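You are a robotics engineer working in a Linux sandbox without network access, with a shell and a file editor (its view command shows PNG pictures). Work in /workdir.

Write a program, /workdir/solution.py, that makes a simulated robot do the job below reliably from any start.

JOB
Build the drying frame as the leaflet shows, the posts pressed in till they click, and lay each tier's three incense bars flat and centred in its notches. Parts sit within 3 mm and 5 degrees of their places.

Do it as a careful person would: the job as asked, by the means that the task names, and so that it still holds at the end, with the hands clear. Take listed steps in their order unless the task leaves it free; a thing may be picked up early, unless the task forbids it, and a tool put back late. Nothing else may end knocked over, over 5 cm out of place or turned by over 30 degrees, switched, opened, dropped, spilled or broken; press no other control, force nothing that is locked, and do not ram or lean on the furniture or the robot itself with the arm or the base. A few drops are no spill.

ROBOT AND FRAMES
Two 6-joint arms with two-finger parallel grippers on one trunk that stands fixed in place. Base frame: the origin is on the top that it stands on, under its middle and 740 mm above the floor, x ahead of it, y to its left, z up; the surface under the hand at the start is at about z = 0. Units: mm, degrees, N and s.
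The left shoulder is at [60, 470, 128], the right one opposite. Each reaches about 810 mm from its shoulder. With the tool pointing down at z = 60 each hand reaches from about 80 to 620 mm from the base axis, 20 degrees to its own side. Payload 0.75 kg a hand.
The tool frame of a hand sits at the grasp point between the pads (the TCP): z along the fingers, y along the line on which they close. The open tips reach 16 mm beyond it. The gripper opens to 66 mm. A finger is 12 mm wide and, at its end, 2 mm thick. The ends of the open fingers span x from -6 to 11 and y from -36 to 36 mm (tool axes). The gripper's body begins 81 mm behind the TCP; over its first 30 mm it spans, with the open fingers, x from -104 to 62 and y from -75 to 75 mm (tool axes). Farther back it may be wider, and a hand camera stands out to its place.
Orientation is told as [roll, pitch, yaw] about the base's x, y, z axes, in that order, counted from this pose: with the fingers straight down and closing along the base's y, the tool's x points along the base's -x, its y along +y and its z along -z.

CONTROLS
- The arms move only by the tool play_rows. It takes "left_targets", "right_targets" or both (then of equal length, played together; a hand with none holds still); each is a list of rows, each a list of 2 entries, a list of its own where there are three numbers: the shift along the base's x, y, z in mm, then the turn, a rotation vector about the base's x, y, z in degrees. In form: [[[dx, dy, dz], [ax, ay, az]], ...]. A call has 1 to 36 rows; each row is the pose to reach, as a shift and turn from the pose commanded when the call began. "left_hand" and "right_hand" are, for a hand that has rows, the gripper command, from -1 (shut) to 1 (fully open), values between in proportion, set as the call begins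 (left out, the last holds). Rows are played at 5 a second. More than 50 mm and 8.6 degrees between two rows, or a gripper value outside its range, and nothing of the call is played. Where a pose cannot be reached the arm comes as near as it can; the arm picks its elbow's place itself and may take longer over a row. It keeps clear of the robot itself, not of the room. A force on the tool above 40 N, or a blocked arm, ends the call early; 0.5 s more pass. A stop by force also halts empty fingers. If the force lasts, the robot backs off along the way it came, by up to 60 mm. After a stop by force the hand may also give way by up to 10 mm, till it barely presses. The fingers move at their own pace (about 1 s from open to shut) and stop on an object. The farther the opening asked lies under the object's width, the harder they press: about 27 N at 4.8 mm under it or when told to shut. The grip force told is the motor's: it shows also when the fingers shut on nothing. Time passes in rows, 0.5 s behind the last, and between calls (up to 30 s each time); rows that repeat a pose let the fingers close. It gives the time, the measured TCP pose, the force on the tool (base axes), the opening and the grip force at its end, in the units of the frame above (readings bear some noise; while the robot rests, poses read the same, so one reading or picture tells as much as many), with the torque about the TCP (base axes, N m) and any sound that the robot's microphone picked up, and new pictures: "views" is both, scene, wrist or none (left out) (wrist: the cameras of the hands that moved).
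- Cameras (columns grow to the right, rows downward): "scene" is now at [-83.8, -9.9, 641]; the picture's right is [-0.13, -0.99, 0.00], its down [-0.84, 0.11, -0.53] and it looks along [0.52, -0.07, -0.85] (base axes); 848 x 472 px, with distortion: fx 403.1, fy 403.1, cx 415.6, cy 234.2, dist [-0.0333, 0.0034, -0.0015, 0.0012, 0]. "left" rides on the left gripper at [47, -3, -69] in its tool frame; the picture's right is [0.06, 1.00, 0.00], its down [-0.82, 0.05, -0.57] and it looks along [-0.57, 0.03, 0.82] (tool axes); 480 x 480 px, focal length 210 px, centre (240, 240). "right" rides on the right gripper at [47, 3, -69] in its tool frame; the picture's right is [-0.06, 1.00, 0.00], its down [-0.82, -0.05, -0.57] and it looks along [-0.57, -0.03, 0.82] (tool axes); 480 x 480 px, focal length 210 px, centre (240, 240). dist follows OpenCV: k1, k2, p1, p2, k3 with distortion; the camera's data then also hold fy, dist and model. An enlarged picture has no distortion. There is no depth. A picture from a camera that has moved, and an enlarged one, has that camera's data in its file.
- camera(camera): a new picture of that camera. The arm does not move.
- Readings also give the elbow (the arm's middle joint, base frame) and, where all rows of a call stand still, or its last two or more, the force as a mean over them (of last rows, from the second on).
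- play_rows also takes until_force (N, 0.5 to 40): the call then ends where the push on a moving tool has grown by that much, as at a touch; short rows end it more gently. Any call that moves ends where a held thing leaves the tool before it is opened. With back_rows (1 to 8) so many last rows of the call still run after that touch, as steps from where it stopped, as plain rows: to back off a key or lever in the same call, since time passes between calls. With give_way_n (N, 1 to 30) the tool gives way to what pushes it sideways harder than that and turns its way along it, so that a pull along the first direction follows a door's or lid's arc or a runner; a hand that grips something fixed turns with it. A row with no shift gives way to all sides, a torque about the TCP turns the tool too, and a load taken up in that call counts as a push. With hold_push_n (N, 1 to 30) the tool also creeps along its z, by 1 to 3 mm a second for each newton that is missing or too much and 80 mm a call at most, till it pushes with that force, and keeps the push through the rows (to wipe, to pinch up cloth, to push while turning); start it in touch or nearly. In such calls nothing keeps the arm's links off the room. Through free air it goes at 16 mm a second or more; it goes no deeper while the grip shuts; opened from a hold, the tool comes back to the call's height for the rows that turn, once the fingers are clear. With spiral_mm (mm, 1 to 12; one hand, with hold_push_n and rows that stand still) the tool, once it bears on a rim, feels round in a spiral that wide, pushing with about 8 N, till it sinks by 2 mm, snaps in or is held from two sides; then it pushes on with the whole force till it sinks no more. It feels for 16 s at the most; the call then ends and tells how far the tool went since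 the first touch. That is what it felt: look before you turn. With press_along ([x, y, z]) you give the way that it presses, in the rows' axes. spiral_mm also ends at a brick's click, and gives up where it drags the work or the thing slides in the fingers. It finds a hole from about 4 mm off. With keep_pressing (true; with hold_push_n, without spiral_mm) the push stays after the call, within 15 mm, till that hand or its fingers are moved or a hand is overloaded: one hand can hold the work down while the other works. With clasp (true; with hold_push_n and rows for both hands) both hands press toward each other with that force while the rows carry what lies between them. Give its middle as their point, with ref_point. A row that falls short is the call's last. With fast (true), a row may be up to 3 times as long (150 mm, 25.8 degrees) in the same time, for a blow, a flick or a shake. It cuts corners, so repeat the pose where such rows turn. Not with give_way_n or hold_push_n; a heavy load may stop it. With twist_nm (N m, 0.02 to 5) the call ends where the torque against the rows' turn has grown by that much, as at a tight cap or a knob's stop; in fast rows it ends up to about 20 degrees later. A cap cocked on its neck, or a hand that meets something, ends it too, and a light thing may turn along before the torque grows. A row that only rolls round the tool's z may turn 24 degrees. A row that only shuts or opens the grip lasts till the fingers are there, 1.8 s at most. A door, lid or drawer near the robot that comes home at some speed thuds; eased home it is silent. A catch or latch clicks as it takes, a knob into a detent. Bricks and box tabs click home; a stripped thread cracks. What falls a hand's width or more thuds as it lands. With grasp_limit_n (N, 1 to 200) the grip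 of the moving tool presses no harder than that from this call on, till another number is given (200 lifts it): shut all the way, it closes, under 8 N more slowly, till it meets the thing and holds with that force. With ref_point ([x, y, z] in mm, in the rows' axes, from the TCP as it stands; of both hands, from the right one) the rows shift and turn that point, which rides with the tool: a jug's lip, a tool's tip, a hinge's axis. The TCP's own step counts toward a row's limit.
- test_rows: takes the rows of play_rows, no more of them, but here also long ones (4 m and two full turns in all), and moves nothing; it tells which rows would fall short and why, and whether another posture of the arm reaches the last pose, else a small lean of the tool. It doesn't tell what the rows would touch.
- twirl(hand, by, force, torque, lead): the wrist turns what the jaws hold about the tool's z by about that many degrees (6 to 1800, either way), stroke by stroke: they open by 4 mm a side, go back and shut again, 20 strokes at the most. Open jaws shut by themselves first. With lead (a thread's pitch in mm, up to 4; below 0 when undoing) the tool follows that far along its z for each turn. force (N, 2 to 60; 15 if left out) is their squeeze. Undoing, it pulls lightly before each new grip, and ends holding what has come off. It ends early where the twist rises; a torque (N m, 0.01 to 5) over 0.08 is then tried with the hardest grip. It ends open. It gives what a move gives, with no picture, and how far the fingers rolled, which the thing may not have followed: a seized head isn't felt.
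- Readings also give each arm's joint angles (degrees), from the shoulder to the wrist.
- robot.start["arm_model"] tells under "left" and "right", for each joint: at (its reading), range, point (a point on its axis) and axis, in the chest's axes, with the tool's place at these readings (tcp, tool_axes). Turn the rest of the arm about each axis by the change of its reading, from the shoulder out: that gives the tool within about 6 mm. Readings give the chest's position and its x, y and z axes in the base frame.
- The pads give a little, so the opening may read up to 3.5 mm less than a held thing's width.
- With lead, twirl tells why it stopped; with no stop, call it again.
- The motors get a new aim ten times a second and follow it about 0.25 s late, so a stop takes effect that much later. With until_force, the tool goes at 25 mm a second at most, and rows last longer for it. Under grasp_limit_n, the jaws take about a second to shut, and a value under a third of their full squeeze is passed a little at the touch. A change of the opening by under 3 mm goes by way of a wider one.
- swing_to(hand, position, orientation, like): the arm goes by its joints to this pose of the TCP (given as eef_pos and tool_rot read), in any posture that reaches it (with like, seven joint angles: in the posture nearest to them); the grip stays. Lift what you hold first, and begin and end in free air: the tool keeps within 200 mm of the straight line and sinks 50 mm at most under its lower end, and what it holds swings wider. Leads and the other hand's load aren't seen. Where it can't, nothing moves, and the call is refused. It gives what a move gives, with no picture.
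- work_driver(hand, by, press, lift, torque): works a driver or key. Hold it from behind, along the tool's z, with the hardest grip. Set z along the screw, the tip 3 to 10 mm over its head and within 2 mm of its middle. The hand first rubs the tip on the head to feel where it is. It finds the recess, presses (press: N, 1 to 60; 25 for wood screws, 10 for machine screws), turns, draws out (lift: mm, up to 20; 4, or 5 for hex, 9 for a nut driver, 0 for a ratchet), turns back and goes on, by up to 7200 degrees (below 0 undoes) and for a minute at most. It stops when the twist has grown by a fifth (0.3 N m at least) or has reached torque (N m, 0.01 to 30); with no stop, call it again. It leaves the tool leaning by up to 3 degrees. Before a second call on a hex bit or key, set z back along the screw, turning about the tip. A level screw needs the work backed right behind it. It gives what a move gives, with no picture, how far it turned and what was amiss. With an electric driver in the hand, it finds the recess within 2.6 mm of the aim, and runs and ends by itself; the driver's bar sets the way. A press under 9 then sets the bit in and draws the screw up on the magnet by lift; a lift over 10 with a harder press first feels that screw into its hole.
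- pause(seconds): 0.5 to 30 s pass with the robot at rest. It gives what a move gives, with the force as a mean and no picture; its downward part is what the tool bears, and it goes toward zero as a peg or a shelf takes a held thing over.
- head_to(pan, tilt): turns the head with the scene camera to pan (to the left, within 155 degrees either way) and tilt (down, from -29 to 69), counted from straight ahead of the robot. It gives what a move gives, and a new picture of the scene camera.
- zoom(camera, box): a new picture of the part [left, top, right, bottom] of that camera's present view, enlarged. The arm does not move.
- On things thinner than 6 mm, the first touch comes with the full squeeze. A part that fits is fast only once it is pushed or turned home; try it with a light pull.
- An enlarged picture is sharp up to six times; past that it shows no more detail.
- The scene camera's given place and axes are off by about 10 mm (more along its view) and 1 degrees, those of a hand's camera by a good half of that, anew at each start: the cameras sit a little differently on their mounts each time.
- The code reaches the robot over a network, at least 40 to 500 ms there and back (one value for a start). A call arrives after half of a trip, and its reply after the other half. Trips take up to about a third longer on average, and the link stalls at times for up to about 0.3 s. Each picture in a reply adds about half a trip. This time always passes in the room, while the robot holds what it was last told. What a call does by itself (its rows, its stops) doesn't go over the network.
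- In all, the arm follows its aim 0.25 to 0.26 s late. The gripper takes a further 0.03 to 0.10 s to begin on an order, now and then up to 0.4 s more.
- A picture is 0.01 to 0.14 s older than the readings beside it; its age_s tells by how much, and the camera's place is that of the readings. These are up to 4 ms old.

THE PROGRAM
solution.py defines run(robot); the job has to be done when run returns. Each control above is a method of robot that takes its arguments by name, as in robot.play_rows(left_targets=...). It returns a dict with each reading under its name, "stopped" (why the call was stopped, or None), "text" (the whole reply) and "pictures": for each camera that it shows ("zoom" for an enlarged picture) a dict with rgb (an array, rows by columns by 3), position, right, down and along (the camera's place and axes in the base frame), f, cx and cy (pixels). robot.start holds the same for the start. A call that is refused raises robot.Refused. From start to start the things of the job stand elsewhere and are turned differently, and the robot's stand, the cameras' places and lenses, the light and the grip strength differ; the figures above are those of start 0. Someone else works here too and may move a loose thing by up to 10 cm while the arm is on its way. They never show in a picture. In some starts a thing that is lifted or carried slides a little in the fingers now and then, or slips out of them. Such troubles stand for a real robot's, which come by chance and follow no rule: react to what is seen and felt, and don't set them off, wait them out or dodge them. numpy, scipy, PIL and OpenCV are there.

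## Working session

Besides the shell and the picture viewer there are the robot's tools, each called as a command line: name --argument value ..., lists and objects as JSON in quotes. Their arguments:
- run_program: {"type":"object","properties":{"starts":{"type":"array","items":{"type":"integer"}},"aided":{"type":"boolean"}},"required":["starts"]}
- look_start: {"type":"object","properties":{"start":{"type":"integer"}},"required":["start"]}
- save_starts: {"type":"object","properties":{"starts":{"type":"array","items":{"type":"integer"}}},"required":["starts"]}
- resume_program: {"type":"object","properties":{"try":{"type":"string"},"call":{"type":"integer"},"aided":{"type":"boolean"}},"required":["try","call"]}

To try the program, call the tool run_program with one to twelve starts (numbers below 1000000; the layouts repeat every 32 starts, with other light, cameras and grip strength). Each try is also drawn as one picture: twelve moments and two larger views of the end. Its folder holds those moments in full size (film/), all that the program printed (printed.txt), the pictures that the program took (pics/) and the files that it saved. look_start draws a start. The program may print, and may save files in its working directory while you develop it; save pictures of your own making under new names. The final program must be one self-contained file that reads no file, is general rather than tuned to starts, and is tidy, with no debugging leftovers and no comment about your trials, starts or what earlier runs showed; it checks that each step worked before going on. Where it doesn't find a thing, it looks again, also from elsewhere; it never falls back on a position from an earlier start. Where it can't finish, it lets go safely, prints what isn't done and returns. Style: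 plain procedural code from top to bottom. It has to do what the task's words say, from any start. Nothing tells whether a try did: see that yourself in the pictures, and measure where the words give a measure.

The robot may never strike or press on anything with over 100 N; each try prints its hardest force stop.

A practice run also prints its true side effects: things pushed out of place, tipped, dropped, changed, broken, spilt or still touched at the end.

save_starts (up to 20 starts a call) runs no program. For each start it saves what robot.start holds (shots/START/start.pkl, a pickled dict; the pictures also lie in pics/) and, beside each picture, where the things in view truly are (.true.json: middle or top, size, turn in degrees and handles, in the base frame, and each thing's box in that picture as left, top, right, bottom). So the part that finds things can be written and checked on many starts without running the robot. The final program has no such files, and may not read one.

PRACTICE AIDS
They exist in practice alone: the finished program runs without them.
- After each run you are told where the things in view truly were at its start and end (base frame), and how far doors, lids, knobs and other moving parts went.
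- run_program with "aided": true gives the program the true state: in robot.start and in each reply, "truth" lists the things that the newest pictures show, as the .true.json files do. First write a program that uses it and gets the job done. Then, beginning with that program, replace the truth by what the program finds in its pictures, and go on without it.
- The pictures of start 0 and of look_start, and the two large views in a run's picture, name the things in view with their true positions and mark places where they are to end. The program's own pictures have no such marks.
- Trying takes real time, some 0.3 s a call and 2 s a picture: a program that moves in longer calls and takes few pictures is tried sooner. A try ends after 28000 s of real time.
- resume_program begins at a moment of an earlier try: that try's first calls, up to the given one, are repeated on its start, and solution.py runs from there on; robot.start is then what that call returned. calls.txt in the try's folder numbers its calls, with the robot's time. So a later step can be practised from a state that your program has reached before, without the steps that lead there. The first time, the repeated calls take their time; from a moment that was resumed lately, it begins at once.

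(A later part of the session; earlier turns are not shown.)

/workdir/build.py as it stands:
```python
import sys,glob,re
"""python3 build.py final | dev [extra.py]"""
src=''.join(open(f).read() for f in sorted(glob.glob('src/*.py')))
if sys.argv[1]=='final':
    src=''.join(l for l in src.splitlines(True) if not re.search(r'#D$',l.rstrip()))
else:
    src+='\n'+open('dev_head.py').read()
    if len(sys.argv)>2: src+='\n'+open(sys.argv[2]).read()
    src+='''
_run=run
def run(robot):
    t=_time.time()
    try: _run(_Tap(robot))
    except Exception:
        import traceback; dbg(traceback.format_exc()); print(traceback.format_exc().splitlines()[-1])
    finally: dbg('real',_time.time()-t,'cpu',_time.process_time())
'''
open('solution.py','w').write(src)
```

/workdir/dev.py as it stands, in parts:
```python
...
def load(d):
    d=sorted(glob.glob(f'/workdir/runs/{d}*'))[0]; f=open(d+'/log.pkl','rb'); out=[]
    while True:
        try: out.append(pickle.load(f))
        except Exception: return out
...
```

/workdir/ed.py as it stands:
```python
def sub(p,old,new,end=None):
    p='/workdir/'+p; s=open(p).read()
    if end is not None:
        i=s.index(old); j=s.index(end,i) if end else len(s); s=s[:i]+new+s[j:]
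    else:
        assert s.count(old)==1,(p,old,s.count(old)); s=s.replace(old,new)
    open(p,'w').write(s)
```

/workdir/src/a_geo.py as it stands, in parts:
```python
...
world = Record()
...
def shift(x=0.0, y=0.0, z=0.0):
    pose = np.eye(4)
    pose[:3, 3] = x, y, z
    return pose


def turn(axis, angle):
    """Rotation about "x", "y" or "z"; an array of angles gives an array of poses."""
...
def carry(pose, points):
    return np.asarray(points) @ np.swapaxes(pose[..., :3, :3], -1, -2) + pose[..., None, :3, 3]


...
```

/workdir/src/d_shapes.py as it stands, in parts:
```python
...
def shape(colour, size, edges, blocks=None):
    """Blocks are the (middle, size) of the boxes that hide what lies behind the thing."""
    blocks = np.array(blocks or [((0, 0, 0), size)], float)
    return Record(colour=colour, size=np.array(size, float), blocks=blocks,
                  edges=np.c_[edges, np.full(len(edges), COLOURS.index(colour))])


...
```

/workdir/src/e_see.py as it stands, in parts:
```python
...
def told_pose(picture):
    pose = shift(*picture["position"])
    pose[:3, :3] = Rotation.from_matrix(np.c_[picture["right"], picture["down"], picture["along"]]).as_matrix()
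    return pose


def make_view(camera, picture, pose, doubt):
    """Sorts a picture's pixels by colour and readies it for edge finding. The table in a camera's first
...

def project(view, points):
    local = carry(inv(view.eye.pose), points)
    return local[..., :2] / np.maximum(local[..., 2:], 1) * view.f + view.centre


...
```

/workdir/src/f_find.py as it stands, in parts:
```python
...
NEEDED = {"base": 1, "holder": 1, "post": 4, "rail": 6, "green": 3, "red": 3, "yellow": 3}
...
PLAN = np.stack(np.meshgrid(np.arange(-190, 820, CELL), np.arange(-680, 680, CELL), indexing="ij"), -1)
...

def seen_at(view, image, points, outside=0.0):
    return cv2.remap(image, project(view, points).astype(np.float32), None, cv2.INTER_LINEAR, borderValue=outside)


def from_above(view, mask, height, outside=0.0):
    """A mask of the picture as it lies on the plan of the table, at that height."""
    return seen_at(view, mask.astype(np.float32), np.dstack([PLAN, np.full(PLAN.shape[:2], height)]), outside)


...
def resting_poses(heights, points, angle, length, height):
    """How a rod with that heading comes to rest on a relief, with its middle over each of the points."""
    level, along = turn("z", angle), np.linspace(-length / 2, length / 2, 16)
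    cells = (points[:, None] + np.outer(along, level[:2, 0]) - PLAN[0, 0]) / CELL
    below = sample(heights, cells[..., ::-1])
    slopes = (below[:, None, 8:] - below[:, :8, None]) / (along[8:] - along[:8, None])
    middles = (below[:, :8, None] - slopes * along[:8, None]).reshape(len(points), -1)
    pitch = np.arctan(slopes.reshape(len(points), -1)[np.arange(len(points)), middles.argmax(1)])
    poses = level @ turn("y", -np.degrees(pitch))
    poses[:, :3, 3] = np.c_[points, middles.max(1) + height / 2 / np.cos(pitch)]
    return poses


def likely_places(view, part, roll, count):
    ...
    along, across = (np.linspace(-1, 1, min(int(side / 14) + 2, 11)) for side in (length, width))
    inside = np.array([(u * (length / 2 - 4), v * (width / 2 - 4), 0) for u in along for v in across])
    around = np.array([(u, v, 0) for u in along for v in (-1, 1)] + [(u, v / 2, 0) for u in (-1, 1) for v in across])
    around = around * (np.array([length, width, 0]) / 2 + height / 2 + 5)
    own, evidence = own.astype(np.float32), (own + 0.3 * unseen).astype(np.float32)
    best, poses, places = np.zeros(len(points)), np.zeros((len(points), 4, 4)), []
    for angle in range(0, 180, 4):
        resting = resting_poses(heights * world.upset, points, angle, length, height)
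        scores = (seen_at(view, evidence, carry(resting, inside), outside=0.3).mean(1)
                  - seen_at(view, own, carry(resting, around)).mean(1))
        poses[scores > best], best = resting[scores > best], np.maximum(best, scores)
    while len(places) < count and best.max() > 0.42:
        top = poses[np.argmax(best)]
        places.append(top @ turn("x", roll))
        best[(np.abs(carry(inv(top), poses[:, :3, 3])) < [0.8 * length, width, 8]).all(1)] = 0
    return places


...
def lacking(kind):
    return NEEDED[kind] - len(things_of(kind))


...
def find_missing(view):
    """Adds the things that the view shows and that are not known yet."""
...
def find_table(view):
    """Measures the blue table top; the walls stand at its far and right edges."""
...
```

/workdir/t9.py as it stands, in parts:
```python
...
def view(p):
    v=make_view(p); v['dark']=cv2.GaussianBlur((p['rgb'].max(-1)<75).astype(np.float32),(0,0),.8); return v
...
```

```bash
cd /workdir && cat src/i_grip.py
```

```text
# ---------------------------------------------------------------- choosing how to hold a part

PAD = np.array([3.5, 0.0, 12.0])
TIP_CORNERS = np.array([[-4.0, 0, 16], [10, 0, 16]])
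POST_DEPTH, HOVER = 14.0, 45.0
STANDING = turn("y", -90)
# Where to hold a lying part: how far from its middle, how high the finger tips are, and at what cost.
RAIL_HOLDS = [(17, 7, 0), (17, 14, 0.7), (50, 12, 3)]
BAR_HOLDS = [(4, 2, 0), (16, 2, 0.3), (28, 2, 1), (42, 2, 6)]


def slots_of(kind, tier=0):
    """The places of a tier's parts, in the frame of the base."""
    if kind == "post":
        return [shift(x, y, 12 - POST_DEPTH + POST_LENGTH / 2) @ STANDING for x, y in HOLES]
    if kind == "rail":
        return [shift(0, y, 26 + 28 * tier) for y in (-HOLE_Y, HOLE_Y)]
    return [shift(x, 0, 32.5 + 28 * tier) @ turn("z", 90) for x in NOTCHES]


def entry_height(kind, slot):
    """How far above its place a part begins to engage."""
    if kind == "rail":
        return 12 - POST_DEPTH + POST_LENGTH - (slot[2, 3] - 14)
    return POST_DEPTH if kind == "post" else 13.0


def twins(kind):
    """The turns that leave a part looking the same."""
    ends = turn("z", np.array([0, 180]))
    return (ends[:, None] @ turn("x", np.arange(0, 360, 15))).reshape(-1, 4, 4) if kind == "post" else ends


def post_grips(thing):
    """A post is held near its top. Where it lies, the finger tips can reach only just past its axis."""
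    grips = []
    for lean in np.arange(-105, 106, 7.5):
        hand, side = turn("y", lean) @ DOWN @ shift(*-PAD), np.sign(lean)
        back = side * ((-side * carry(hand, TIP_CORNERS)[:, 0]).max() - 4.2)
        holds = [(40, 0, 0), (25, 0, 0.5)] if stands(thing) and abs(lean) <= 75 else []
        if abs(lean) >= 52:
            holds += [(35, back, 1)] + ([] if stands(thing) else [(20, back, 1.5), (5, back, 3)])
        grips += [(shift(along) @ inv(STANDING) @ shift(out) @ hand, cost + (lean / 35) ** 2) for along, out, cost in holds]
    return grips


def flat_grips(thing):
    """A rail or a bar is held from above. One that has rolled over is held by its top, so that it can be tipped."""
    roll, grips = roll_of(thing.kind, thing.pose), []
    height = rolled_size(SHAPES[thing.kind], roll)[2]
    for lean in np.arange(-45, 46, 7.5):
        hand = turn("y", lean) @ DOWN @ shift(*-PAD)
        tips_down = -height / 2 - carry(hand, TIP_CORNERS)[:, 2].min()
        for along, rise, cost in RAIL_HOLDS if thing.kind == "rail" else BAR_HOLDS:
            grips += [(turn("x", -roll) @ turn("z", end) @ shift(side * along, 0, tips_down + (height - 8 if roll else rise)) @ hand,
                       cost + (lean / 35) ** 2) for side in (-1, 1) for end in ((0, 180) if roll else (0,))]
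    return grips


def grips_for(thing):
    """Ways to hold a part: the tool's poses in the part's frame, and how awkward each is."""
    poses, costs = zip(*(post_grips if thing.kind == "post" else flat_grips)(thing))
    return np.array(poses), np.array(costs)


def held_width(kind, grip):
    return np.abs(grip[:3, 1]).round() @ SHAPES[kind].size if kind != "post" else SHAPES[kind].size[1]


def awkwardness(arm, poses, heights, width, around):
    """The cost of working at each tool pose and at these heights above it; infinite where it can't be done."""
    cost, poses = np.zeros(poses.shape[:-2]).ravel(), poses.reshape(-1, 4, 4)
    for height in heights:
        left = np.flatnonzero(np.isfinite(cost))
        q = joints_for(arm, shift(z=height) @ poses[left])
        room = room_at(arm, q, width, around)
        limits = np.minimum(q - JOINT_LOW, JOINT_HIGH - q)
        strain = (np.c_[(12 - limits) / 6, (45 - q[:, 2]) / 12, (35 - q[:, 4]) / 10].clip(0) ** 2).sum(1)
        strain += ((11 - room).clip(0) / 3) ** 2 * (height > 0) + (24 - room).clip(0) / 5 * (height == heights[-1])
        fits = (room > 2.5) & (q[:, 4] > 12) & (limits > 3).all(1)
        cost[left] = np.where(fits, np.maximum(cost[left], strain), np.inf)
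    sight = (poses @ arm.mount)[:, :3, 2]
    return cost + (1 + sight[:, 2]) * 2


def table_costs(arm, thing, pose, grips, gaps, roll=0.0, brush=0.0):
    """For each grip: its cost at a part in this pose, with the best twin pose and opening for it.
    With roll the hand comes in askew, and the part turns into line as the fingers shut."""
    part, poses = SHAPES[thing.kind], pose @ twins(thing.kind)
    widths = held_width(thing.kind, grips[0]) + np.array(gaps)
    around = obstacles(arm, thing, extra=[(part, pose)], brush=brush)
    approach = shift(z=widths.max() / 2 * np.sin(np.radians(abs(roll)))) @ turn("x", roll) @ grips
    costs = np.array([awkwardness(arm, poses[:, None] @ approach, (0, 6, 20, HOVER), width, around)
                      for width in widths]).reshape(-1, len(grips)) + abs(roll) / 2 + 2 * brush
    best = costs.argmin(0)
    return Record(cost=costs.min(0), pose=poses[best % len(poses)], width=widths[best // len(poses)], approach=approach)


def source_costs(arm, thing, grips):
    """Ways to take hold of a part; the askew and the tight ones only if there is no easy one."""
    ways = [table_costs(arm, thing, thing.pose, grips, (24, 14, 8))]
    if ways[0].cost.min() > 10 and thing.kind != "post":
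        ways += [table_costs(arm, thing, thing.pose, grips, (10,), roll) for roll in (-16, -8, 8, 16)]
    if min(way.cost.min() for way in ways) > 20:
        ways += [table_costs(arm, thing, thing.pose, grips, (8,), brush=brush) for brush in (4, 8)]
    return ways


def goal_costs(arm, thing, goals, grips, heights, gap):
    """For each grip: its cost at the best of some goals for the part, and which that is."""
    costs = awkwardness(arm, goals[:, None] @ grips, heights, held_width(thing.kind, grips[0]) + gap, obstacles(arm, thing))
    costs = costs.reshape(-1, len(grips))
    return costs.min(0), costs.argmin(0)


def slot_costs(arm, thing, slot, grips):
    slots, top = slot @ twins(thing.kind), entry_height(thing.kind, slot) + 15
    cost, best = goal_costs(arm, thing, world.base.pose @ slots, grips, (0, 6, top / 2, top, top + 10), 8)
    return Record(cost=cost, pose=slots[best], in_frame=True)


def tipping_costs(arm, thing, roll, grips):
    """The goals here are tilted so far that the rolled part, when let go, falls a quarter turn back."""
    part = SHAPES[thing.kind]
    tilt = turn("x", roll - np.sign(roll) * (58 if thing.kind == "rail" and roll != 180 else 50))
    rise = 1 - corners_of(part, tilt)[:, 2].min() - part.size[2] / 2
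    goals = np.array([shift(z=rise) @ spot @ turn("z", end) @ tilt for spot in free_spots(thing) for end in (0, 180)])
    cost, best = goal_costs(arm, thing, goals, grips, (0, 8, 25, HOVER), 0)
    return Record(cost=cost + best / 20, pose=goals[best])


def best_plan(arm, thing, grips, source, target):
    total = grips[1] + source.cost + target.cost + world.random.uniform(0, min(world.mishaps, 4), len(source.cost))
    i = total.argmin()
    return Record(cost=total[i], arm=arm, thing=thing, pose=source.pose[i], grip=grips[0][i], width=source.width[i],
                  approach=source.approach[i], goal=target.pose[i], in_frame=hasattr(target, "in_frame"))


def cheapest(plans):
    return min(plans, key=lambda plan: plan.cost, default=Record(cost=np.inf))


def free_spots(thing, keep_off=()):
    """Places on the open table between the arms where a part can be laid, the roomiest and nearest first."""
    size = SHAPES[thing.kind].size
    spots = np.array([shift(x, y, size[2] / 2) @ turn("z", angle) for x in range(110, 480, 25)
                      for y in range(-300, 301, 25) for angle in range(0, 180, 30)])
    wide = [(Record(size=part.size + 100), pose) for part, pose in parts_of(keep_off)]
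    poses, halves = obstacles(world.arms[0], thing, extra=wide)
    room = np.min([separation(spots, np.tile(size / 2, (len(spots), 1)), np.tile(pose, (len(spots), 1, 1)),
                              np.tile(half, (len(spots), 1))) for pose, half in zip(poses[1:], halves[1:])], 0)
    cost = norm((spots[:, :2, 3] - [180, 0]) * [0.6, 1], axis=1) / 30 - room.clip(0, 40) / 6
    chosen = []
    for i in np.argsort(cost):
        if room[i] > 14 and len(chosen) < 40 and all(np.abs(gap(spots[i], other)).max() > 26 for other in chosen):
            chosen.append(spots[i])
    return chosen


def plan_move(things, slots, keep_off=()):
    """How to take one of the things to one of the slots, or else to a spot from where it can get there.
    With no slots it is laid on any free spot. The cost is infinite if there is no way."""
    model, grips = things[0], grips_for(things[0])
    sources = [(arm, thing, source) for arm in world.arms for thing in things
               for source in source_costs(arm, thing, grips[0]) if np.isfinite(source.cost).any()]
    roll = roll_of(model.kind, model.pose)
    if roll:
        targets = {arm.name: tipping_costs(arm, model, roll, grips[0]) for arm in world.arms}
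        return cheapest([best_plan(arm, thing, grips, source, targets[arm.name]) for arm, thing, source in sources])
    targets = [(arm, slot_costs(arm, model, slot, grips[0])) for arm in world.arms for slot in slots]
    best = cheapest([best_plan(arm, thing, grips, source, target)
                     for arm, thing, source in sources for placer, target in targets if placer is arm])
    for number, spot in enumerate(free_spots(model, keep_off) if sources and best.cost > 12 else []):
        stops = {arm.name: table_costs(arm, model, spot, grips[0], (16,)) for arm in world.arms}
        relay = cheapest([best_plan(arm, thing, grips, source, stops[arm.name]) for arm, thing, source in sources])
        relay.cost += 8 + min((best_plan(arm, model, grips, stops[arm.name], target).cost for arm, target in targets), default=0)
        best = cheapest([best, relay])
        if best.cost < 12 + number:
            break
    return best


def plan_next(kind, slots):
    """What lies awry is taken first. If the parts that are due can't be got at, a neighbour has to make way."""
    parts = [thing for thing in loose_things() if thing.kind != "holder"]
    due = [thing for thing in parts if thing.kind == kind]
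    if not due:
        raise Trouble(f"no {kind} is in sight")

    def distance(thing):
        return min(separation(thing.pose[None], SHAPES[thing.kind].size[None] / 2, other.pose[None], SHAPES[kind].size[None] / 2)[0]
                   for other in due)

    awry = sorted(filter(lies_awry, parts), key=lambda thing: -thing.pose[2, 3])
    choices = [([thing], slots if thing.kind == kind else []) for thing in awry] + [(without(due, *awry), slots)]
    choices += [([thing], []) for thing in sorted(without(parts, *due), key=distance) if distance(thing) < 40]
    for things, goals in choices:
        plan = plan_move(things, goals, [] if goals else due) if things else cheapest([])
        if np.isfinite(plan.cost):
            return plan
    raise Trouble(f"no way to bring a {kind} to its place")
```

```bash
cd /workdir && cat src/j_hands.py src/z_run.py; cat dev_head.py
```

```text
# ---------------------------------------------------------------- picking and placing

# The doubt about a held part that sits as it was gripped, and about one that may have slid.
SNUG, SLIDDEN = [1.5, 0.7, 1, 1.2, 1.5, 1.2], [9, 0.7, 3, 1.2, 7, 1.2]


def look_at(arm, thing):
    """Measures with the hand's camera where a thing lies. Returns how far it is from where it was thought."""
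    if stands(thing):
        doubt = level_doubt(thing.pose, 5, 0, 0.5, 1.5)
    elif lies_flat(thing.kind, thing.pose):
        doubt = level_doubt(thing.pose, 5, 3, 1.5 if thing.kind == "rail" else 0.5, 0.3)
    else:
        doubt = level_doubt(thing.pose, 5, 3, 3, 2.5)
    view = hand_view(arm)
    body = test_place(view, thing.kind, thing.pose, doubt, without(world.things, thing))
    dbg("look", thing.kind, gap(thing.pose, body.pose), body.match, body.shown, body.score, body.in_sight)  #D
    snap("look", [view], [body])  #D
    if body.score < 0.4:
        forget(thing)
        raise Trouble(f"the {thing.kind} is not where it was")
    moved, thing.pose = norm(body.pose[:3, 3] - thing.pose[:3, 3]), body.pose
    return moved


def held_guess(arm, doubt):
    """The held part, free to shift and to swivel between the pads."""
    at_pads = arm.in_hand.copy()
    at_pads[:3, 3] = PAD
    return guess(tool(arm) @ at_pads, doubt, [(SHAPES[arm.load.kind], inv(at_pads) @ arm.in_hand)])


def find_load(arm, views, others):
    """Fits the held part where it should be and, in case it has slid, wherever a view finds it."""
    options = [held_guess(arm, SNUG)]
    fit(views, options, others, sought=[])
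    for view in views:
        options.append(held_guess(arm, SLIDDEN))
        search(view, options[-1], blocks_of(others))
        fit(views, options[-1:], others, sought=[])
    merits = [held.match @ held.shown for held in options]
    dbg("load", *[f"{held.doubt @ held.steps} {held.match} {merit:.0f} |" for held, merit in zip(options, merits)])  #D
    merits[0] *= 1.04
    return options[np.argmax(merits)]


def take_in(arm, held):
    arm.in_hand = inv(tool(arm)) @ held.pose @ held.parts[0][1]


def grasp(plan):
    arm, thing = plan.arm, plan.thing
    thing.pose = plan.pose
    set_grip(arm, plan.width)
    go_to(arm, shift(z=HOVER) @ thing.pose @ plan.approach)
    if look_at(arm, thing) > 6:
        go_straight(arm, shift(z=HOVER) @ thing.pose @ plan.approach)
        look_at(arm, thing)
    target = thing.pose @ plan.approach
    top = corners_of(SHAPES[thing.kind], thing.pose)[:, 2].max()
    settle(arm, shift(z=min(top + 5 - carry(target, TIP_CORNERS)[:, 2].min(), HOVER)) @ target, [PAD], 1.2)
    miss = go_straight(arm, target, 8, free=False)
    dbg("down", miss)  #D
    if norm(miss) > 6.5:
        raise Trouble(f"the fingers do not get down to the {thing.kind}")
    set_grip(arm, 0, grasp_limit_n=12 if thing.kind in TIERS else 200)
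    play(arm, [arm.command] * 3)
    dbg("shut", opening(arm), world.reading[arm.name + "_finger_force"], gap(target, tool(arm)))  #D
    width = opening(arm) + 1
    if abs(width - held_width(thing.kind, plan.grip)) > 2.2:
        set_grip(arm, max(plan.width, width + 5))
        if thing.kind in TIERS and abs(width - 13) < 4:
            roll = roll_of(thing.kind, thing.pose)
            thing.pose = shift(z=-2 if roll else 2) @ thing.pose @ turn("x", 90 - 2 * roll)
        else:
            forget(thing)
        raise Trouble(f"the {thing.kind} does not lie between the fingers as it should")
    arm.load, arm.in_hand = thing, shift(*(inv(tool(arm)) @ target)[:3, 3] * [1, 0, 1]) @ inv(plan.grip)
    arm.setbacks = 0


def pick(plan):
    grasp(plan)
    go_straight(plan.arm, shift(z=28) @ tool(plan.arm), 8, free=False)


def aim(arm, slot):
    """Measures how the part sits in the hand and where the frame is, as this arm reckons places.
    Returns the tool pose that puts the part in its slot."""
    hand = hand_view(arm)
    bars = parts_of(laid_bars())
    load = [(SHAPES[arm.load.kind], tool(arm) @ arm.in_hand)]
    scene = scene_view(np.vstack([corners_of(SHAPES["base"], world.base.pose), corners_of(*load[0])]))
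    locate_frame(scene, bars + load)
    frame = guess(world.base.pose, [2.5, 2.5, 2, 0.4, 0.4, 0.6], frame_parts())
    fit([hand], [frame], bars + load, sought=[])
    scene.eye = guess(frame.pose @ inv(world.base.pose) @ scene.eye.pose, np.zeros(6))
    held = find_load(arm, [scene, hand], bars + [(part, frame.pose @ at) for part, at in frame.parts])
    scene.eye = guess(scene.eye.pose, [4, 4, 4, 0.3, 0.3, 0.5])
    fit([scene, hand], [frame, held], bars, sought=[])
    dbg("aim frame", frame.doubt @ frame.steps, frame.match, frame.shown, "held", held.doubt @ held.steps, held.match, held.shown)  #D
    snap("aim", [scene, hand], [frame, held])  #D
    if held.match @ held.shown < 0.4 * max(held.shown.sum(), 50):
        raise Trouble(f"it is unclear how the {arm.load.kind} sits in the hand")
    take_in(arm, held)
    return frame.pose @ slot @ inv(arm.in_hand)


def ends_of(arm):
    """The two ends of the held part, in the tool frame."""
    return carry(arm.in_hand, np.outer([-0.45, 0.45], [SHAPES[arm.load.kind].size[0], 0, 0]))


def let_go(arm):
    thing, arm.load = arm.load, None
    thing.pose = tool(arm) @ arm.in_hand
    set_grip(arm, opening(arm) + 9)
    play(arm, [arm.command] * 2)


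def height_over(arm, goal):
    return (carry(tool(arm), [PAD]) - carry(goal, [PAD]))[0, 2]


def work_down(arm, goal, height):
    """Bears down on the held part and sways it till it has sunk to that height over its goal."""
    for force, sway in ((4, 2.5), (5, 4), (7, 5), (9, 6.5)):
        if height_over(arm, goal) > height and arm.load.kind not in TIERS:
            push_down(arm, shift(z=height_over(arm, goal)) @ goal, force, sway)
            dbg("sway", force, gap(goal, tool(arm)), world.reading[arm.name + "_force"])  #D
    return height_over(arm, goal) <= height


def press_home(arm, goal):
    """Presses the held post into its hole, ever harder, till it clicks."""
    for force in (3, 5, 7, 10, 13, 16):
        if not world.snapped:
            push_down(arm, goal, force, 3 * (force > 7))
            dbg("press", force, gap(goal, tool(arm)), world.reading[arm.name + "_force"], world.snapped)  #D
    push_down(arm, tool(arm), 0)
    return world.snapped


def line_up(arm, slot, height):
    """Brings the held part to that height over its slot. Returns the tool pose for the slot itself."""
    for _ in range(4):
        goal = aim(arm, slot)
        above = shift(z=height) @ goal
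        far = norm(carry(above, ends_of(arm)) - carry(tool(arm), ends_of(arm)), axis=1).max()
        if far > 14 or room_at(arm, joints_for(arm, above), opening(arm), obstacles(arm))[0] < 0:
            go_to(arm, shift(z=8) @ above)
        else:
            settle(arm, above, ends_of(arm), 1.2)
        if far < 3:
            break
    if far > 6:
        raise Trouble(f"the {arm.load.kind} does not come over its place")
    return goal


def put_in(arm, goal, entry):
    """Lowers the held part into its place. Tells whether it got home."""
    world.snapped = False
    miss = go_straight(arm, shift(z=entry - 9) @ goal, 5, free=False)
    dbg("entered", miss, world.reading[arm.name + "_force"])  #D
    if not work_down(arm, goal, entry - 5.5):
        return False
    if height_over(arm, goal) > 0:
        miss = go_straight(arm, shift(z=-1) @ goal, 10, free=False)
    dbg("seated", miss, world.reading[arm.name + "_force"], world.snapped)  #D
    return press_home(arm, goal) if arm.load.kind == "post" else work_down(arm, goal, 3.5)


def place(arm, slot):
    thing = arm.load
    entry = entry_height(thing.kind, slot)
    go_to(arm, shift(z=entry + 15) @ world.base.pose @ slot @ inv(arm.in_hand))
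    for _ in range(3):
        goal = line_up(arm, slot, entry + 7)
        if put_in(arm, goal, entry):
            let_go(arm)
            thing.slot, thing.pose = slot, world.base.pose @ slot
            return
        go_straight(arm, shift(z=entry + 15) @ goal, 8, free=False)
    raise Trouble(f"the {thing.kind} does not go in")


def lay_down(arm, spot):
    """Sets the held part down. One that is set down tilted tips over as the fingers draw back."""
    thing, goal = arm.load, spot @ inv(arm.in_hand)
    go_to(arm, shift(z=25) @ goal)
    go_straight(arm, shift(z=-1.5) @ goal, 6, free=False)
    tipping = roll_of(thing.kind, DOWN @ arm.in_hand) != 0
    let_go(arm)
    thing.pose = spot
    if tipping:
        world.sure = False
        forget(thing)
        go_straight(arm, shift(z=4) @ tool(arm) @ shift(z=-30), 5, free=False)


def put_aside(arm):
    """Sets the held part down on a free spot of the table; a post may have to stand there."""
    thing, grips = arm.load, inv(arm.in_hand)[None]
    roll, spots = roll_of(thing.kind, DOWN @ arm.in_hand), free_spots(thing)
    spots += [shift(z=POST_LENGTH / 2 - 6) @ spot @ STANDING for spot in spots if thing.kind == "post"]
    for stop in [tipping_costs(arm, thing, roll, grips)] if roll else (table_costs(arm, thing, spot, grips, (10,)) for spot in spots):
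        if np.isfinite(stop.cost[0]):
            return lay_down(arm, stop.pose[0])
    raise Trouble(f"there is no spot to put the {thing.kind} down")


def deliver(arm, slots):
    """Puts the held part into the slot that suits the grip best, or down if there is none."""
    options = [slot_costs(arm, arm.load, slot, inv(arm.in_hand)[None]) for slot in slots]
    best = min(options, key=lambda each: each.cost[0], default=None)
    arm.setbacks += 1
    if best and np.isfinite(best.cost[0]) and arm.setbacks <= 2 and not roll_of(arm.load.kind, DOWN @ arm.in_hand):
        place(arm, best.pose[0])
    else:
        put_aside(arm)


def press_again(rail, height):
    """Takes hold of a rail that hangs on its posts and works it down."""
    slot, rail.slot = rail.slot, None
    rail.pose = shift(z=height) @ rail.pose
    try:
        plan = plan_move([rail], [slot])
        if not np.isfinite(plan.cost):
            raise Trouble("a rail hangs on its posts out of reach")
        grasp(plan)
        work_down(plan.arm, shift(z=-height) @ tool(plan.arm), 0.5)
        let_go(plan.arm)
    finally:
        forget(rail)
        add_thing("rail", world.base.pose @ slot, slot)
    park(plan.arm)


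def check_placed(things):
    """Measures parts in the frame. A bar that lies badly counts as loose again. Tells whether all is well."""
    view = scene_view(corners_of(SHAPES["base"], shift(z=30) @ world.base.pose) + CORNERS * [0, 0, 50])
    locate_frame(view, parts_of(laid_bars()))
    for thing in things:
        others = without(world.things, thing)
        if thing.kind == "rail":
            body = test_threaded(view, thing.slot, others)
        else:
            doubt = (1, 0, 2, 0.5) if thing.kind == "post" else (5, 1.5, 0.2, 0.2)
            body = test_place(view, thing.kind, thing.pose, level_doubt(thing.pose, *doubt), others)
        off = six_of(inv(thing.pose) @ body.pose)
        dbg("placed", thing.kind, off, body.match, body.shown, body.score, body.in_sight)  #D
        snap("placed", [view], [body])  #D
        if thing.kind != "post" and body.score < 0.3:
            forget(thing)
            raise Trouble(f"a {thing.kind} is not in its place")
        if thing.kind == "rail" and off[2] > 2.5:
            press_again(thing, off[2])
            return False
        if thing.kind in TIERS and (abs(off[0]) > 2 or abs(off[1]) > 2.8 or abs(off[5]) > 3):
            thing.slot, thing.pose = None, body.pose
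            return False
    return True


# ---------------------------------------------------------------- the job

HEAD_TILT = 64
MOST_MISHAPS = 10


def wake_up(robot):
    world.robot, world.reading, world.random = robot, robot.start, np.random.default_rng(0)
    world.things, world.balance, world.scene_error = [], {}, np.eye(4)
    world.snapped = world.upset = False
    world.arms = [new_arm(name) for name in SIDES]
    for arm in world.arms:
        arm.mount, arm.parked = built_mount(arm), True
        arm.rest = joints_for(arm, shift(290, 400 * SIDES[arm.name], 275) @ DOWN)
        make_view(arm.name, robot.start["pictures"][arm.name], np.eye(4), np.zeros(6))
        follow(arm, joint_line(joints(arm), arm.rest))


def look_closer(view):
    """Enlarges the places where a missing part may lie."""
    for kind, part in SHAPES.items():
        for pose in likely_places(view, part, 0, lacking(kind) + 2) if lacking(kind) else []:
            if lacking(kind):
                find_missing(scene_view(carry(pose, CORNERS * (part.size / 2 + 20))))


def look_around():
    """Looks for the missing things in enlarged parts of the scene, straight ahead and to both sides."""
    for pan in (0, 35, -35):
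        if any(map(lacking, NEEDED)):
            aim_head(pan, HEAD_TILT)
        for left in (0.25, 0, 0.5):
            for top in (0, 0.25, 0.5):
                if any(map(lacking, NEEDED)):
                    find_missing(zoom_view(np.array([left, top, left + 0.5, top + 0.5]) * np.tile(world.scene.size, 2)))
    if world.pan:
        aim_head(0, HEAD_TILT)


def look_from_above():
    """Looks for the missing things with the hands' cameras, round the frame and all over the table."""
    x, y = world.base.pose[:2, 3]
    for arm in [arm for arm in world.arms if not arm.load]:
        side = SIDES[arm.name]
        for point in ((x, y), (x + 60, y + 170 * side), (520, 400 * side), (250, 330 * side), (120, 150 * side)):
            for pose in viewpoints(arm, np.array([*point, 0]), 2) if any(map(lacking, NEEDED)) else []:
                go_to(arm, pose)
                find_missing(hand_view(arm))
        park(arm)


def get_bearings():
    """Finds the room and the things, and learns the true places of the cameras and hands."""
    world.things = []
    aim_head(0, HEAD_TILT)
    view = scene_view()
    find_table(view)
    find_missing(view)
    look_around()
    if lacking("base"):
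        raise Trouble("the base is not in sight")
    world.base = things_of("base")[0]
    world.base.pose = shift(*world.base.pose[:3, 3]) @ turn("z", (heading(world.base.pose) + 90) % 180 - 90)
    world.leaflet, world.right, first_seen = find_leaflet(view), max(world.right, -600), world.base.pose
    dbg("room", world.far, world.right, world.leaflet)  #D
    calibrate_arms()
    again = test_place(scene_view(), "base", first_seen, level_doubt(first_seen, 1, 0.3, 1, 0.3), [])
    dbg("base again", gap(first_seen, again.pose), again.score)  #D
    if again.score < 0.5:
        raise Trouble("the base has been moved")
    world.things = [world.base]
    calibrate_scene([12, 12, 15, 1.2, 1.2, 1.2])
    view = scene_view()
    find_table(view)
    world.leaflet = find_leaflet(view)
    dbg("room", world.far, world.right, world.leaflet)  #D
    survey()


def survey():
    """Checks what is known against a new picture and looks for all that is missing."""
    view = scene_view()
    find_frame(view)
    forget_moved(view)
    if world.upset:
        look_closer(view)
    else:
        find_missing(view)
    look_around()
    look_from_above()
    world.sure = True
    dbg([(t.kind, t.pose[:2, 3].round().tolist(), round(heading(t.pose))) for t in loose_things()])  #D


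def withdraw(arm):
    """After a mishap: finds out whether the hand still holds its part, and takes it out of the way."""
    thing, arm.load = arm.load, None
    if thing:
        set_grip(arm, 0)
        play(arm, [arm.command] * 5)
        if opening(arm) > EMPTY:
            arm.load = thing
        else:
            forget(thing)
    park(arm)


def fill(kind, tier):
    """Brings parts of a kind to all the slots of their tier."""
    for _ in range(20):
        if not world.sure:
            world.upset = True
            survey()
        checkpoint(kind, tier)  #D
        slots = slots_of(kind, tier)
        placed = [thing for thing in frame_things()[1:] if any(norm((thing.slot - slot)[:3, 3]) < 1 for slot in slots)]
        if placed and not check_placed(placed):
            continue
        slots = free_slots(kind, tier)[:1 if kind == "post" else None]
        if not slots:
            return
        loaded = [arm for arm in world.arms if arm.load]
        if loaded:
            deliver(loaded[0], slots if loaded[0].load.kind == kind else [])
        else:
            plan = plan_next(kind, slots)
            dbg("plan", plan.thing.kind, plan.arm.name, plan.cost, plan.pose[:3, 3], plan.grip[:3, 3], plan.grip[:3, 2], plan.width, plan.in_frame, plan.goal[:3, 3])  #D
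            pick(plan)
            if plan.in_frame:
                place(plan.arm, plan.goal)
            else:
                lay_down(plan.arm, plan.goal)
        park(*world.arms)
    raise Trouble("the parts do not stay in their places")


def persist(step, *details):
    """Does a step; after each mishap it takes the hands away and tries again."""
    for world.mishaps in range(MOST_MISHAPS + 1):
        try:
            for arm in world.arms if world.mishaps else []:
                withdraw(arm)
            return step(*details)
        except (Trouble, world.robot.Refused) as trouble:
            print("Mishap:", trouble)
            world.sure = False
            dbg("MISHAP", trouble)  #D
    raise Trouble("too many mishaps")


def let_go_safely():
    for arm in world.arms:
        if arm.load:
            put_aside(arm)
        park(arm)


def run(robot):
    steps = [("the posts", "post", 0)]
    for tier, colour in enumerate(TIERS):
        steps += [(f"the rails of tier {tier + 1}", "rail", tier), (f"the {colour} bars", colour, tier)]
    wake_up(robot)
    try:
        persist(get_bearings)
        while steps:
            persist(fill, *steps[0][1:])
            steps.pop(0)
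        print("The frame is built and filled.")
    except Trouble:
        print("Not done:", ", ".join(step[0] for step in steps))
        try:
            persist(let_go_safely)
        except Trouble:
            print("The hands could not be taken clear.")
# ---- development harness
import pickle as _pickle, time as _time
np.set_printoptions(precision=2, suppress=True, linewidth=200)
_LOG=[]; _TXT=open('dbg.txt','w') if not globals().get('OFFLINE') else None
def dbg(*a):
    t=world.reading['time_s'] if hasattr(world,'reading') else 0
    s=' '.join(f'{x:.2f}' if isinstance(x,float) else str(x) for x in a)
    if _TXT: _TXT.write(f'[{len(_LOG)} {t}] {s}\n'); _TXT.flush()
    else: print(f'[{len(_LOG)} {t}] {s}')
class _Tap:
    def __init__(s,r):
        s.r=r; s.start=r.start; s.Refused=r.Refused; s.f=open('log.pkl','wb'); s.put('start',{},r.start)
    def put(s,n,k,r):
        r=dict(r); r['pictures']={c:dict(p,rgb=cv2.imencode('.png',p['rgb'],[cv2.IMWRITE_PNG_COMPRESSION,1])[1].tobytes()) for c,p in r.get('pictures',{}).items()}
        _pickle.dump((n,k,r),s.f); s.f.flush()
    def __getattr__(s,n):
        def call(**k):
            try: r=getattr(s.r,n)(**k)
            except s.Refused as e:
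                _LOG.append(n); s.put(n,k,{'refused':str(e)}); dbg('REFUSED',n,str(e)[:300]); raise
            _LOG.append(n); s.put(n,k,r)
            if r.get('stopped'): dbg('STOPPED',r['stopped'])
            if r.get('heard'): dbg('SOUND',r['heard'])
            return r
        return call
def paint(view,bodies,v=0,scale=1):
    im=cv2.resize(view.rgb,None,fx=scale,fy=scale,interpolation=cv2.INTER_CUBIC)
    for b in bodies:
        if v in getattr(b,'dots',{}):
            for u,g in zip(*b.dots[v]):
                u=(u+.5)*scale-.5; cv2.circle(im,(int(u[0]*8),int(u[1]*8)),6,(0,255,0) if g else (255,0,255),-1,cv2.LINE_AA,3)
    return im
def snap(name,views,bodies):
    if globals().get('OFFLINE'): SNAPS.extend(paint(v,bodies,i,1) for i,v in enumerate(views)); return
    for i,v in enumerate(views): cv2.imwrite(f'v{len(_LOG):04d}_{name}{i}.jpg',paint(v,bodies,i,1)[...,::-1],[cv2.IMWRITE_JPEG_QUALITY,92])
SNAPS=[]
def checkpoint(*a):
    if globals().get('OFFLINE'): return
    d={k:v for k,v in world.__dict__.items() if k not in('robot','shots','reading')}
    d['scene']=Record(**{k:v for k,v in world.scene.__dict__.items() if k in('eye','f','centre','size')})
    _pickle.dump(d,open(f'w{len(_LOG):04d}.pkl','wb'))
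if not globals().get('OFFLINE'):
    _wake_up,_get_bearings=wake_up,get_bearings
    def wake_up(robot):
        if not globals().get('RESUME'): return _wake_up(robot)
        world.__dict__.update(_pickle.load(open(RESUME,'rb'))); world.robot=robot; world.reading=robot.start
        _LOG.extend([0]*int(RESUME[-8:-4])); world.reading=robot.pause(seconds=0.5)
    def get_bearings():
        if not globals().get('RESUME'): _get_bearings()
```

```bash
cd /workdir && cat t42.py; cat t41.py; cat ed.py; cat rp.py; cat dev.py; ls runs | tail -30; free -m
```

```text
exec(open('dev.py').read())
p=Record(kind='post',pose=shift(0,0,6)); g,c=grips_for(p)
for x in g[:18]:
    T=[t for t in p.pose@twins('post')@x]; T=min(T[:24],key=lambda t:t[2,2])
    print(T[:3,2],carry(T,[PAD])[0],carry(T,TIP_CORNERS)[:,2])
exec(open('rp.py').read())
run='018_start6'
view,_=view_at(run,577)
locate=guess(world.base.pose,[3,3,0,0,0,1],frame_parts()); fit([view],[locate],parts_of(laid_bars())); move_frame(locate.pose)
pose=world.base.pose@slots_of('yellow',2)[1]
others=parts_of([x for x in frame_things() if x.kind not in TIERS])
ims=[]
for reaches in (None,(6,),(6,4),(6,4,3),(6,4,3,2)):
    body=guess(pose,level_doubt(pose,5,1.5,.2,.2),[(SHAPES['yellow'],np.eye(4))])
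    if reaches is None: search(view,body,blocks_of(others+[(SHAPES['yellow'],pose)])); print(six_of(inv(pose)@body.pose)); continue
    fit([view],[body],others,reaches=reaches); print(reaches,six_of(inv(pose)@body.pose))
    im=paint(view,[body],0,4); c=project(view,carry(pose,[[82,0,0],[-82,0,0]]))*4
    ims+= [im[int(y)-100:int(y)+100,int(x)-120:int(x)+120] for x,y in c]
sheet(ims,4,scale=1.5)
def sub(p,old,new,end=None):
    p='/workdir/'+p; s=open(p).read()
    if end is not None:
        i=s.index(old); j=s.index(end,i) if end else len(s); s=s[:i]+new+s[j:]
    else:
        assert s.count(old)==1,(p,old,s.count(old)); s=s.replace(old,new)
    open(p,'w').write(s)
exec(open('/workdir/dev.py').read())
import os,re
class Fake:
    Refused=Exception
    def __init__(s,L,i): s.L=L; s.i=i
    def __getattr__(s,n):
        def call(**k):
            s.i+=1; assert s.L[s.i][0]==n,(s.L[s.i][0],n,s.i); return unpack(s.L[s.i][2])
        return call
_cache={}
def at(run,call):
    """world as of the last checkpoint before this call; robot replays from call+1"""
    d=sorted(glob.glob(f'/workdir/runs/{run}*'))[0]
    if run not in _cache: _cache[run]=load(run)
    L=_cache[run]; w=[f for f in sorted(glob.glob(d+'/w*.pkl')) if int(f[-8:-4])<=call][-1]
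    world.__dict__.update(pickle.load(open(w,'rb'))); world.robot=Fake(L,call)
    world.reading=[r for n,k,r in L[:call+1] if 'left_eef_pos' in r][-1]
    return L
def lines(run,pat):
    d=sorted(glob.glob(f'/workdir/runs/{run}*'))[0]
    return [(int(l[1:].split()[0]),l.split('] ',1)[1].strip()) for l in open(d+'/dbg.txt') if l[0]=='[' and re.search(pat,l)]
def view_at(run,call):
    L=at(run,call); n,k,r=L[call]; r=unpack(r); c,p=list(r['pictures'].items())[0]
    if c=='zoom': return make_view('scene',p,told_pose(p)@world.scene_error,np.zeros(6)),None
    arm=[a for a in world.arms if a.name==c][0]
    return make_view(c,p,tool(arm)@arm.mount,np.zeros(6)),arm
import pickle,glob,sys,json
OFFLINE=True
exec(''.join(open(f).read() for f in sorted(glob.glob('/workdir/src/*.py')))+open('/workdir/dev_head.py').read())
from PIL import Image
def load(d):
    d=sorted(glob.glob(f'/workdir/runs/{d}*'))[0]; f=open(d+'/log.pkl','rb'); out=[]
    while True:
        try: out.append(pickle.load(f))
        except Exception: return out
def unpack(r):
    r=dict(r); r['pictures']={c:dict(p,rgb=cv2.imdecode(np.frombuffer(p['rgb'],np.uint8),1)) for c,p in r.get('pictures',{}).items()}; return r
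def sheet(ims,cols,fn='/workdir/tmp/a.png',scale=1):
    ims=[Image.fromarray(i) if isinstance(i,np.ndarray) else i for i in ims]
    w=int(max(i.size[0] for i in ims)*scale);h=int(max(i.size[1] for i in ims)*scale)
    S=Image.new('RGB',(w*cols,h*((len(ims)+cols-1)//cols)))
    for i,im in enumerate(ims): S.paste(im.resize((int(im.size[0]*scale),int(im.size[1]*scale)),Image.LANCZOS),((i%cols)*w,(i//cols)*h))
    S.save(fn)
011_start4
012_start4
013_start4
014_start13
014_start17
014_start4
016_start0
016_start1
016_start2
016_start3
016_start4
016_start5
017_start0
017_start1
017_start2
017_start3
017_start4
017_start5
018_start10
018_start11
018_start12
018_start13
018_start14
018_start15
018_start16
018_start17
018_start6
018_start7
018_start8
018_start9
               total        used        free      shared  buff/cache   available
Mem:            3984         354        3570          13         284        3630
Swap:              0           0           0
```

```bash
cd /workdir && ls shots | head -30; cat > t43.py <<'EOF'
exec(open('dev.py').read())
import time,cProfile,pstats
def dbg(*a): pass
def start(n):
    st=pickle.load(open(f'shots/{n}/start.pkl','rb'))
    world.things, world.balance, world.scene_error = [], {}, np.eye(4); world.upset=False
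    p=st['pictures']['scene']
    return make_view('scene',p,told_pose(p),np.zeros(6))
pr=cProfile.Profile(); pr.enable()
for n in sys.argv[1:]:
    t=time.time(); v=start(n); find_table(v); find_missing(v); print(n,{k:lacking(k) for k in NEEDED if lacking(k)},time.time()-t)
pr.disable(); pstats.Stats(pr).sort_stats('cumtime').print_stats(14)
EOF
python3 t43.py 0 6 2>&1 | tail -32
```

```text
0
1
10
11
12
13
14
15
16
17
18
19
2
3
32
33
34
35
36
37
38
39
4
40
41
42
43
44
45
46
0 {} 16.611182928085327
6 {} 16.748974084854126
         629978 function calls (629976 primitive calls) in 33.360 seconds

   Ordered by: cumulative time
   List reduced from 279 to 14 due to restriction <14>

   ncalls  tottime  percall  cumtime  percall filename:lineno(function)
        2    0.000    0.000   33.104   16.552 <string>:871(find_missing)
       14    0.003    0.000   32.348    2.311 <string>:856(find_lying)
       12    0.306    0.025   22.606    1.884 <string>:746(likely_places)
     1106    0.036    0.000   12.843    0.012 <string>:694(seen_at)
     2550    5.379    0.002   11.092    0.004 <string>:442(project)
     5514   10.831    0.002   10.884    0.002 <string>:69(carry)
       54    0.004    0.000   10.405    0.193 <string>:778(test_place)
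       62    0.176    0.003   10.209    0.165 <string>:554(fit)
     4004    5.802    0.001    5.802    0.001 {remap}
     2898    0.025    0.000    4.542    0.002 <string>:447(sample)
       62    0.059    0.001    4.179    0.067 <string>:534(search)
      248    0.225    0.001    4.000    0.016 <string>:500(match_edges)
      540    2.375    0.004    3.658    0.007 <string>:733(resting_poses)
      248    0.041    0.000    3.449    0.014 {built-in method builtins.sum}
```

```bash
cd /workdir && python3 - <<'EOF'
from ed import sub
sub('src/e_see.py','''def project(view, points):
    local = carry(inv(view.eye.pose), points)
    return local[..., :2] / np.maximum(local[..., 2:], 1) * view.f + view.centre
''','''def project(view, points, pose=np.eye(4)):
    """The pixels of points that ride on a pose, or on each of an array of poses."""
    lens = np.array([[view.f, 0, view.centre[0]], [0, view.f, view.centre[1]], [0, 0, 1]])
    scaled = carry(lens @ (inv(view.eye.pose) @ pose)[..., :3, :], points)
    return scaled[..., :2] / np.maximum(scaled[..., 2:], 1)
''')
sub('src/f_find.py','''def seen_at(view, image, points, outside=0.0):
    return cv2.remap(image, project(view, points).astype(np.float32), None, cv2.INTER_LINEAR, borderValue=outside)
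''','''def seen_at(view, image, points, pose, outside=0.0):
    pixels = project(view, points, pose).astype(np.float32)
    return cv2.remap(image, pixels, None, cv2.INTER_LINEAR, borderValue=outside)
''')
sub('src/f_find.py','''    return seen_at(view, mask.astype(np.float32), np.dstack([PLAN, np.full(PLAN.shape[:2], height)]), outside)
''','''    points = np.dstack([PLAN, np.zeros(PLAN.shape[:2])])
    return seen_at(view, mask.astype(np.float32), points, shift(z=height), outside)
''')
sub('src/f_find.py','''        scores = (seen_at(view, evidence, carry(resting, inside), outside=0.3).mean(1)
                  - seen_at(view, own, carry(resting, around)).mean(1))
''','''        scores = seen_at(view, evidence, inside, resting, 0.3).mean(1) - seen_at(view, own, around, resting).mean(1)
''')
sub('src/f_find.py','''    level, along = turn("z", angle), np.linspace(-length / 2, length / 2, 16)
''','''    level, along = turn("z", angle), np.linspace(-length / 2, length / 2, 16 if heights.any() else 2)
    half = len(along) // 2
''')
sub('src/f_find.py','''    slopes = (below[:, None, 8:] - below[:, :8, None]) / (along[8:] - along[:8, None])
    middles = (below[:, :8, None] - slopes * along[:8, None]).reshape(len(points), -1)
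''','''    slopes = (below[:, None, half:] - below[:, :half, None]) / (along[half:] - along[:half, None])
    middles = (below[:, :half, None] - slopes * along[:half, None]).reshape(len(points), -1)
''')
EOF
grep -n "project(\|seen_at(" src/*.py | cut -c1-150; python3 t43.py 0 6 2>&1 | tail -22
```

```text
src/e_see.py:45:def project(view, points, pose=np.eye(4)):
src/e_see.py:88:    pixels = project(view, edges[:, :3])
src/e_see.py:93:    along = unit(project(view, edges[:, :3] + 0.2 * edges[:, 3:6]) - pixels)
src/e_see.py:95:    outward = project(view, edges[:, :3] + 0.2 * (edges[:, 6:9] + edges[:, 9:12])) - pixels
src/e_see.py:216:    pixels = project(world.scene, around)
src/f_find.py:66:def seen_at(view, image, points, pose, outside=0.0):
src/f_find.py:67:    pixels = project(view, points, pose).astype(np.float32)
src/f_find.py:74:    return seen_at(view, mask.astype(np.float32), points, shift(z=height), outside)
src/f_find.py:82:            cv2.fillConvexPoly(mask, cv2.convexHull(project(view, corners).round().astype(np.int32)), 1)
src/f_find.py:89:    pixels = project(view, spine)[None]
src/f_find.py:143:        scores = seen_at(view, evidence, inside, resting, 0.3).mean(1) - seen_at(view, own, around, resting).mean(1)
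         627180 function calls (627178 primitive calls) in 24.387 seconds

   Ordered by: cumulative time
   List reduced from 279 to 14 due to restriction <14>

   ncalls  tottime  percall  cumtime  percall filename:lineno(function)
        2    0.000    0.000   24.130   12.065 <string>:875(find_missing)
       14    0.003    0.000   23.339    1.667 <string>:860(find_lying)
       12    0.219    0.018   13.170    1.098 <string>:751(likely_places)
     1106    0.054    0.000   11.474    0.010 <string>:696(seen_at)
       54    0.004    0.000   10.857    0.201 <string>:782(test_place)
       62    0.178    0.003   10.634    0.172 <string>:556(fit)
     2550    4.049    0.002    9.789    0.004 <string>:442(project)
     4004    5.644    0.001    5.644    0.001 {remap}
     4434    5.501    0.001    5.542    0.001 <string>:69(carry)
       62    0.061    0.001    4.425    0.071 <string>:536(search)
     2898    0.021    0.000    4.230    0.001 <string>:449(sample)
      248    0.234    0.001    4.087    0.016 <string>:502(match_edges)
      248    0.042    0.000    3.517    0.014 {built-in method builtins.sum}
      992    0.108    0.000    3.475    0.004 <string>:507(<genexpr>)
```

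```bash
cd /workdir && python3 mock.py 6 2>&1 | tail -3; (echo "STOP_AFTER=0; DROP_P=0.6"; cat inject.py) > tmp/x.py; python3 build.py dev tmp/x.py
```

```text
[0 871.0] plan yellow right 1.99 [ 237.  -222.     5.5] [ 7.5  0.  12.5] [ 0.  0. -1.] 39.00 True [ 0.   0.  88.5]
The frame is built and filled.
6 calls 309 cpu 65.37511277198792
```

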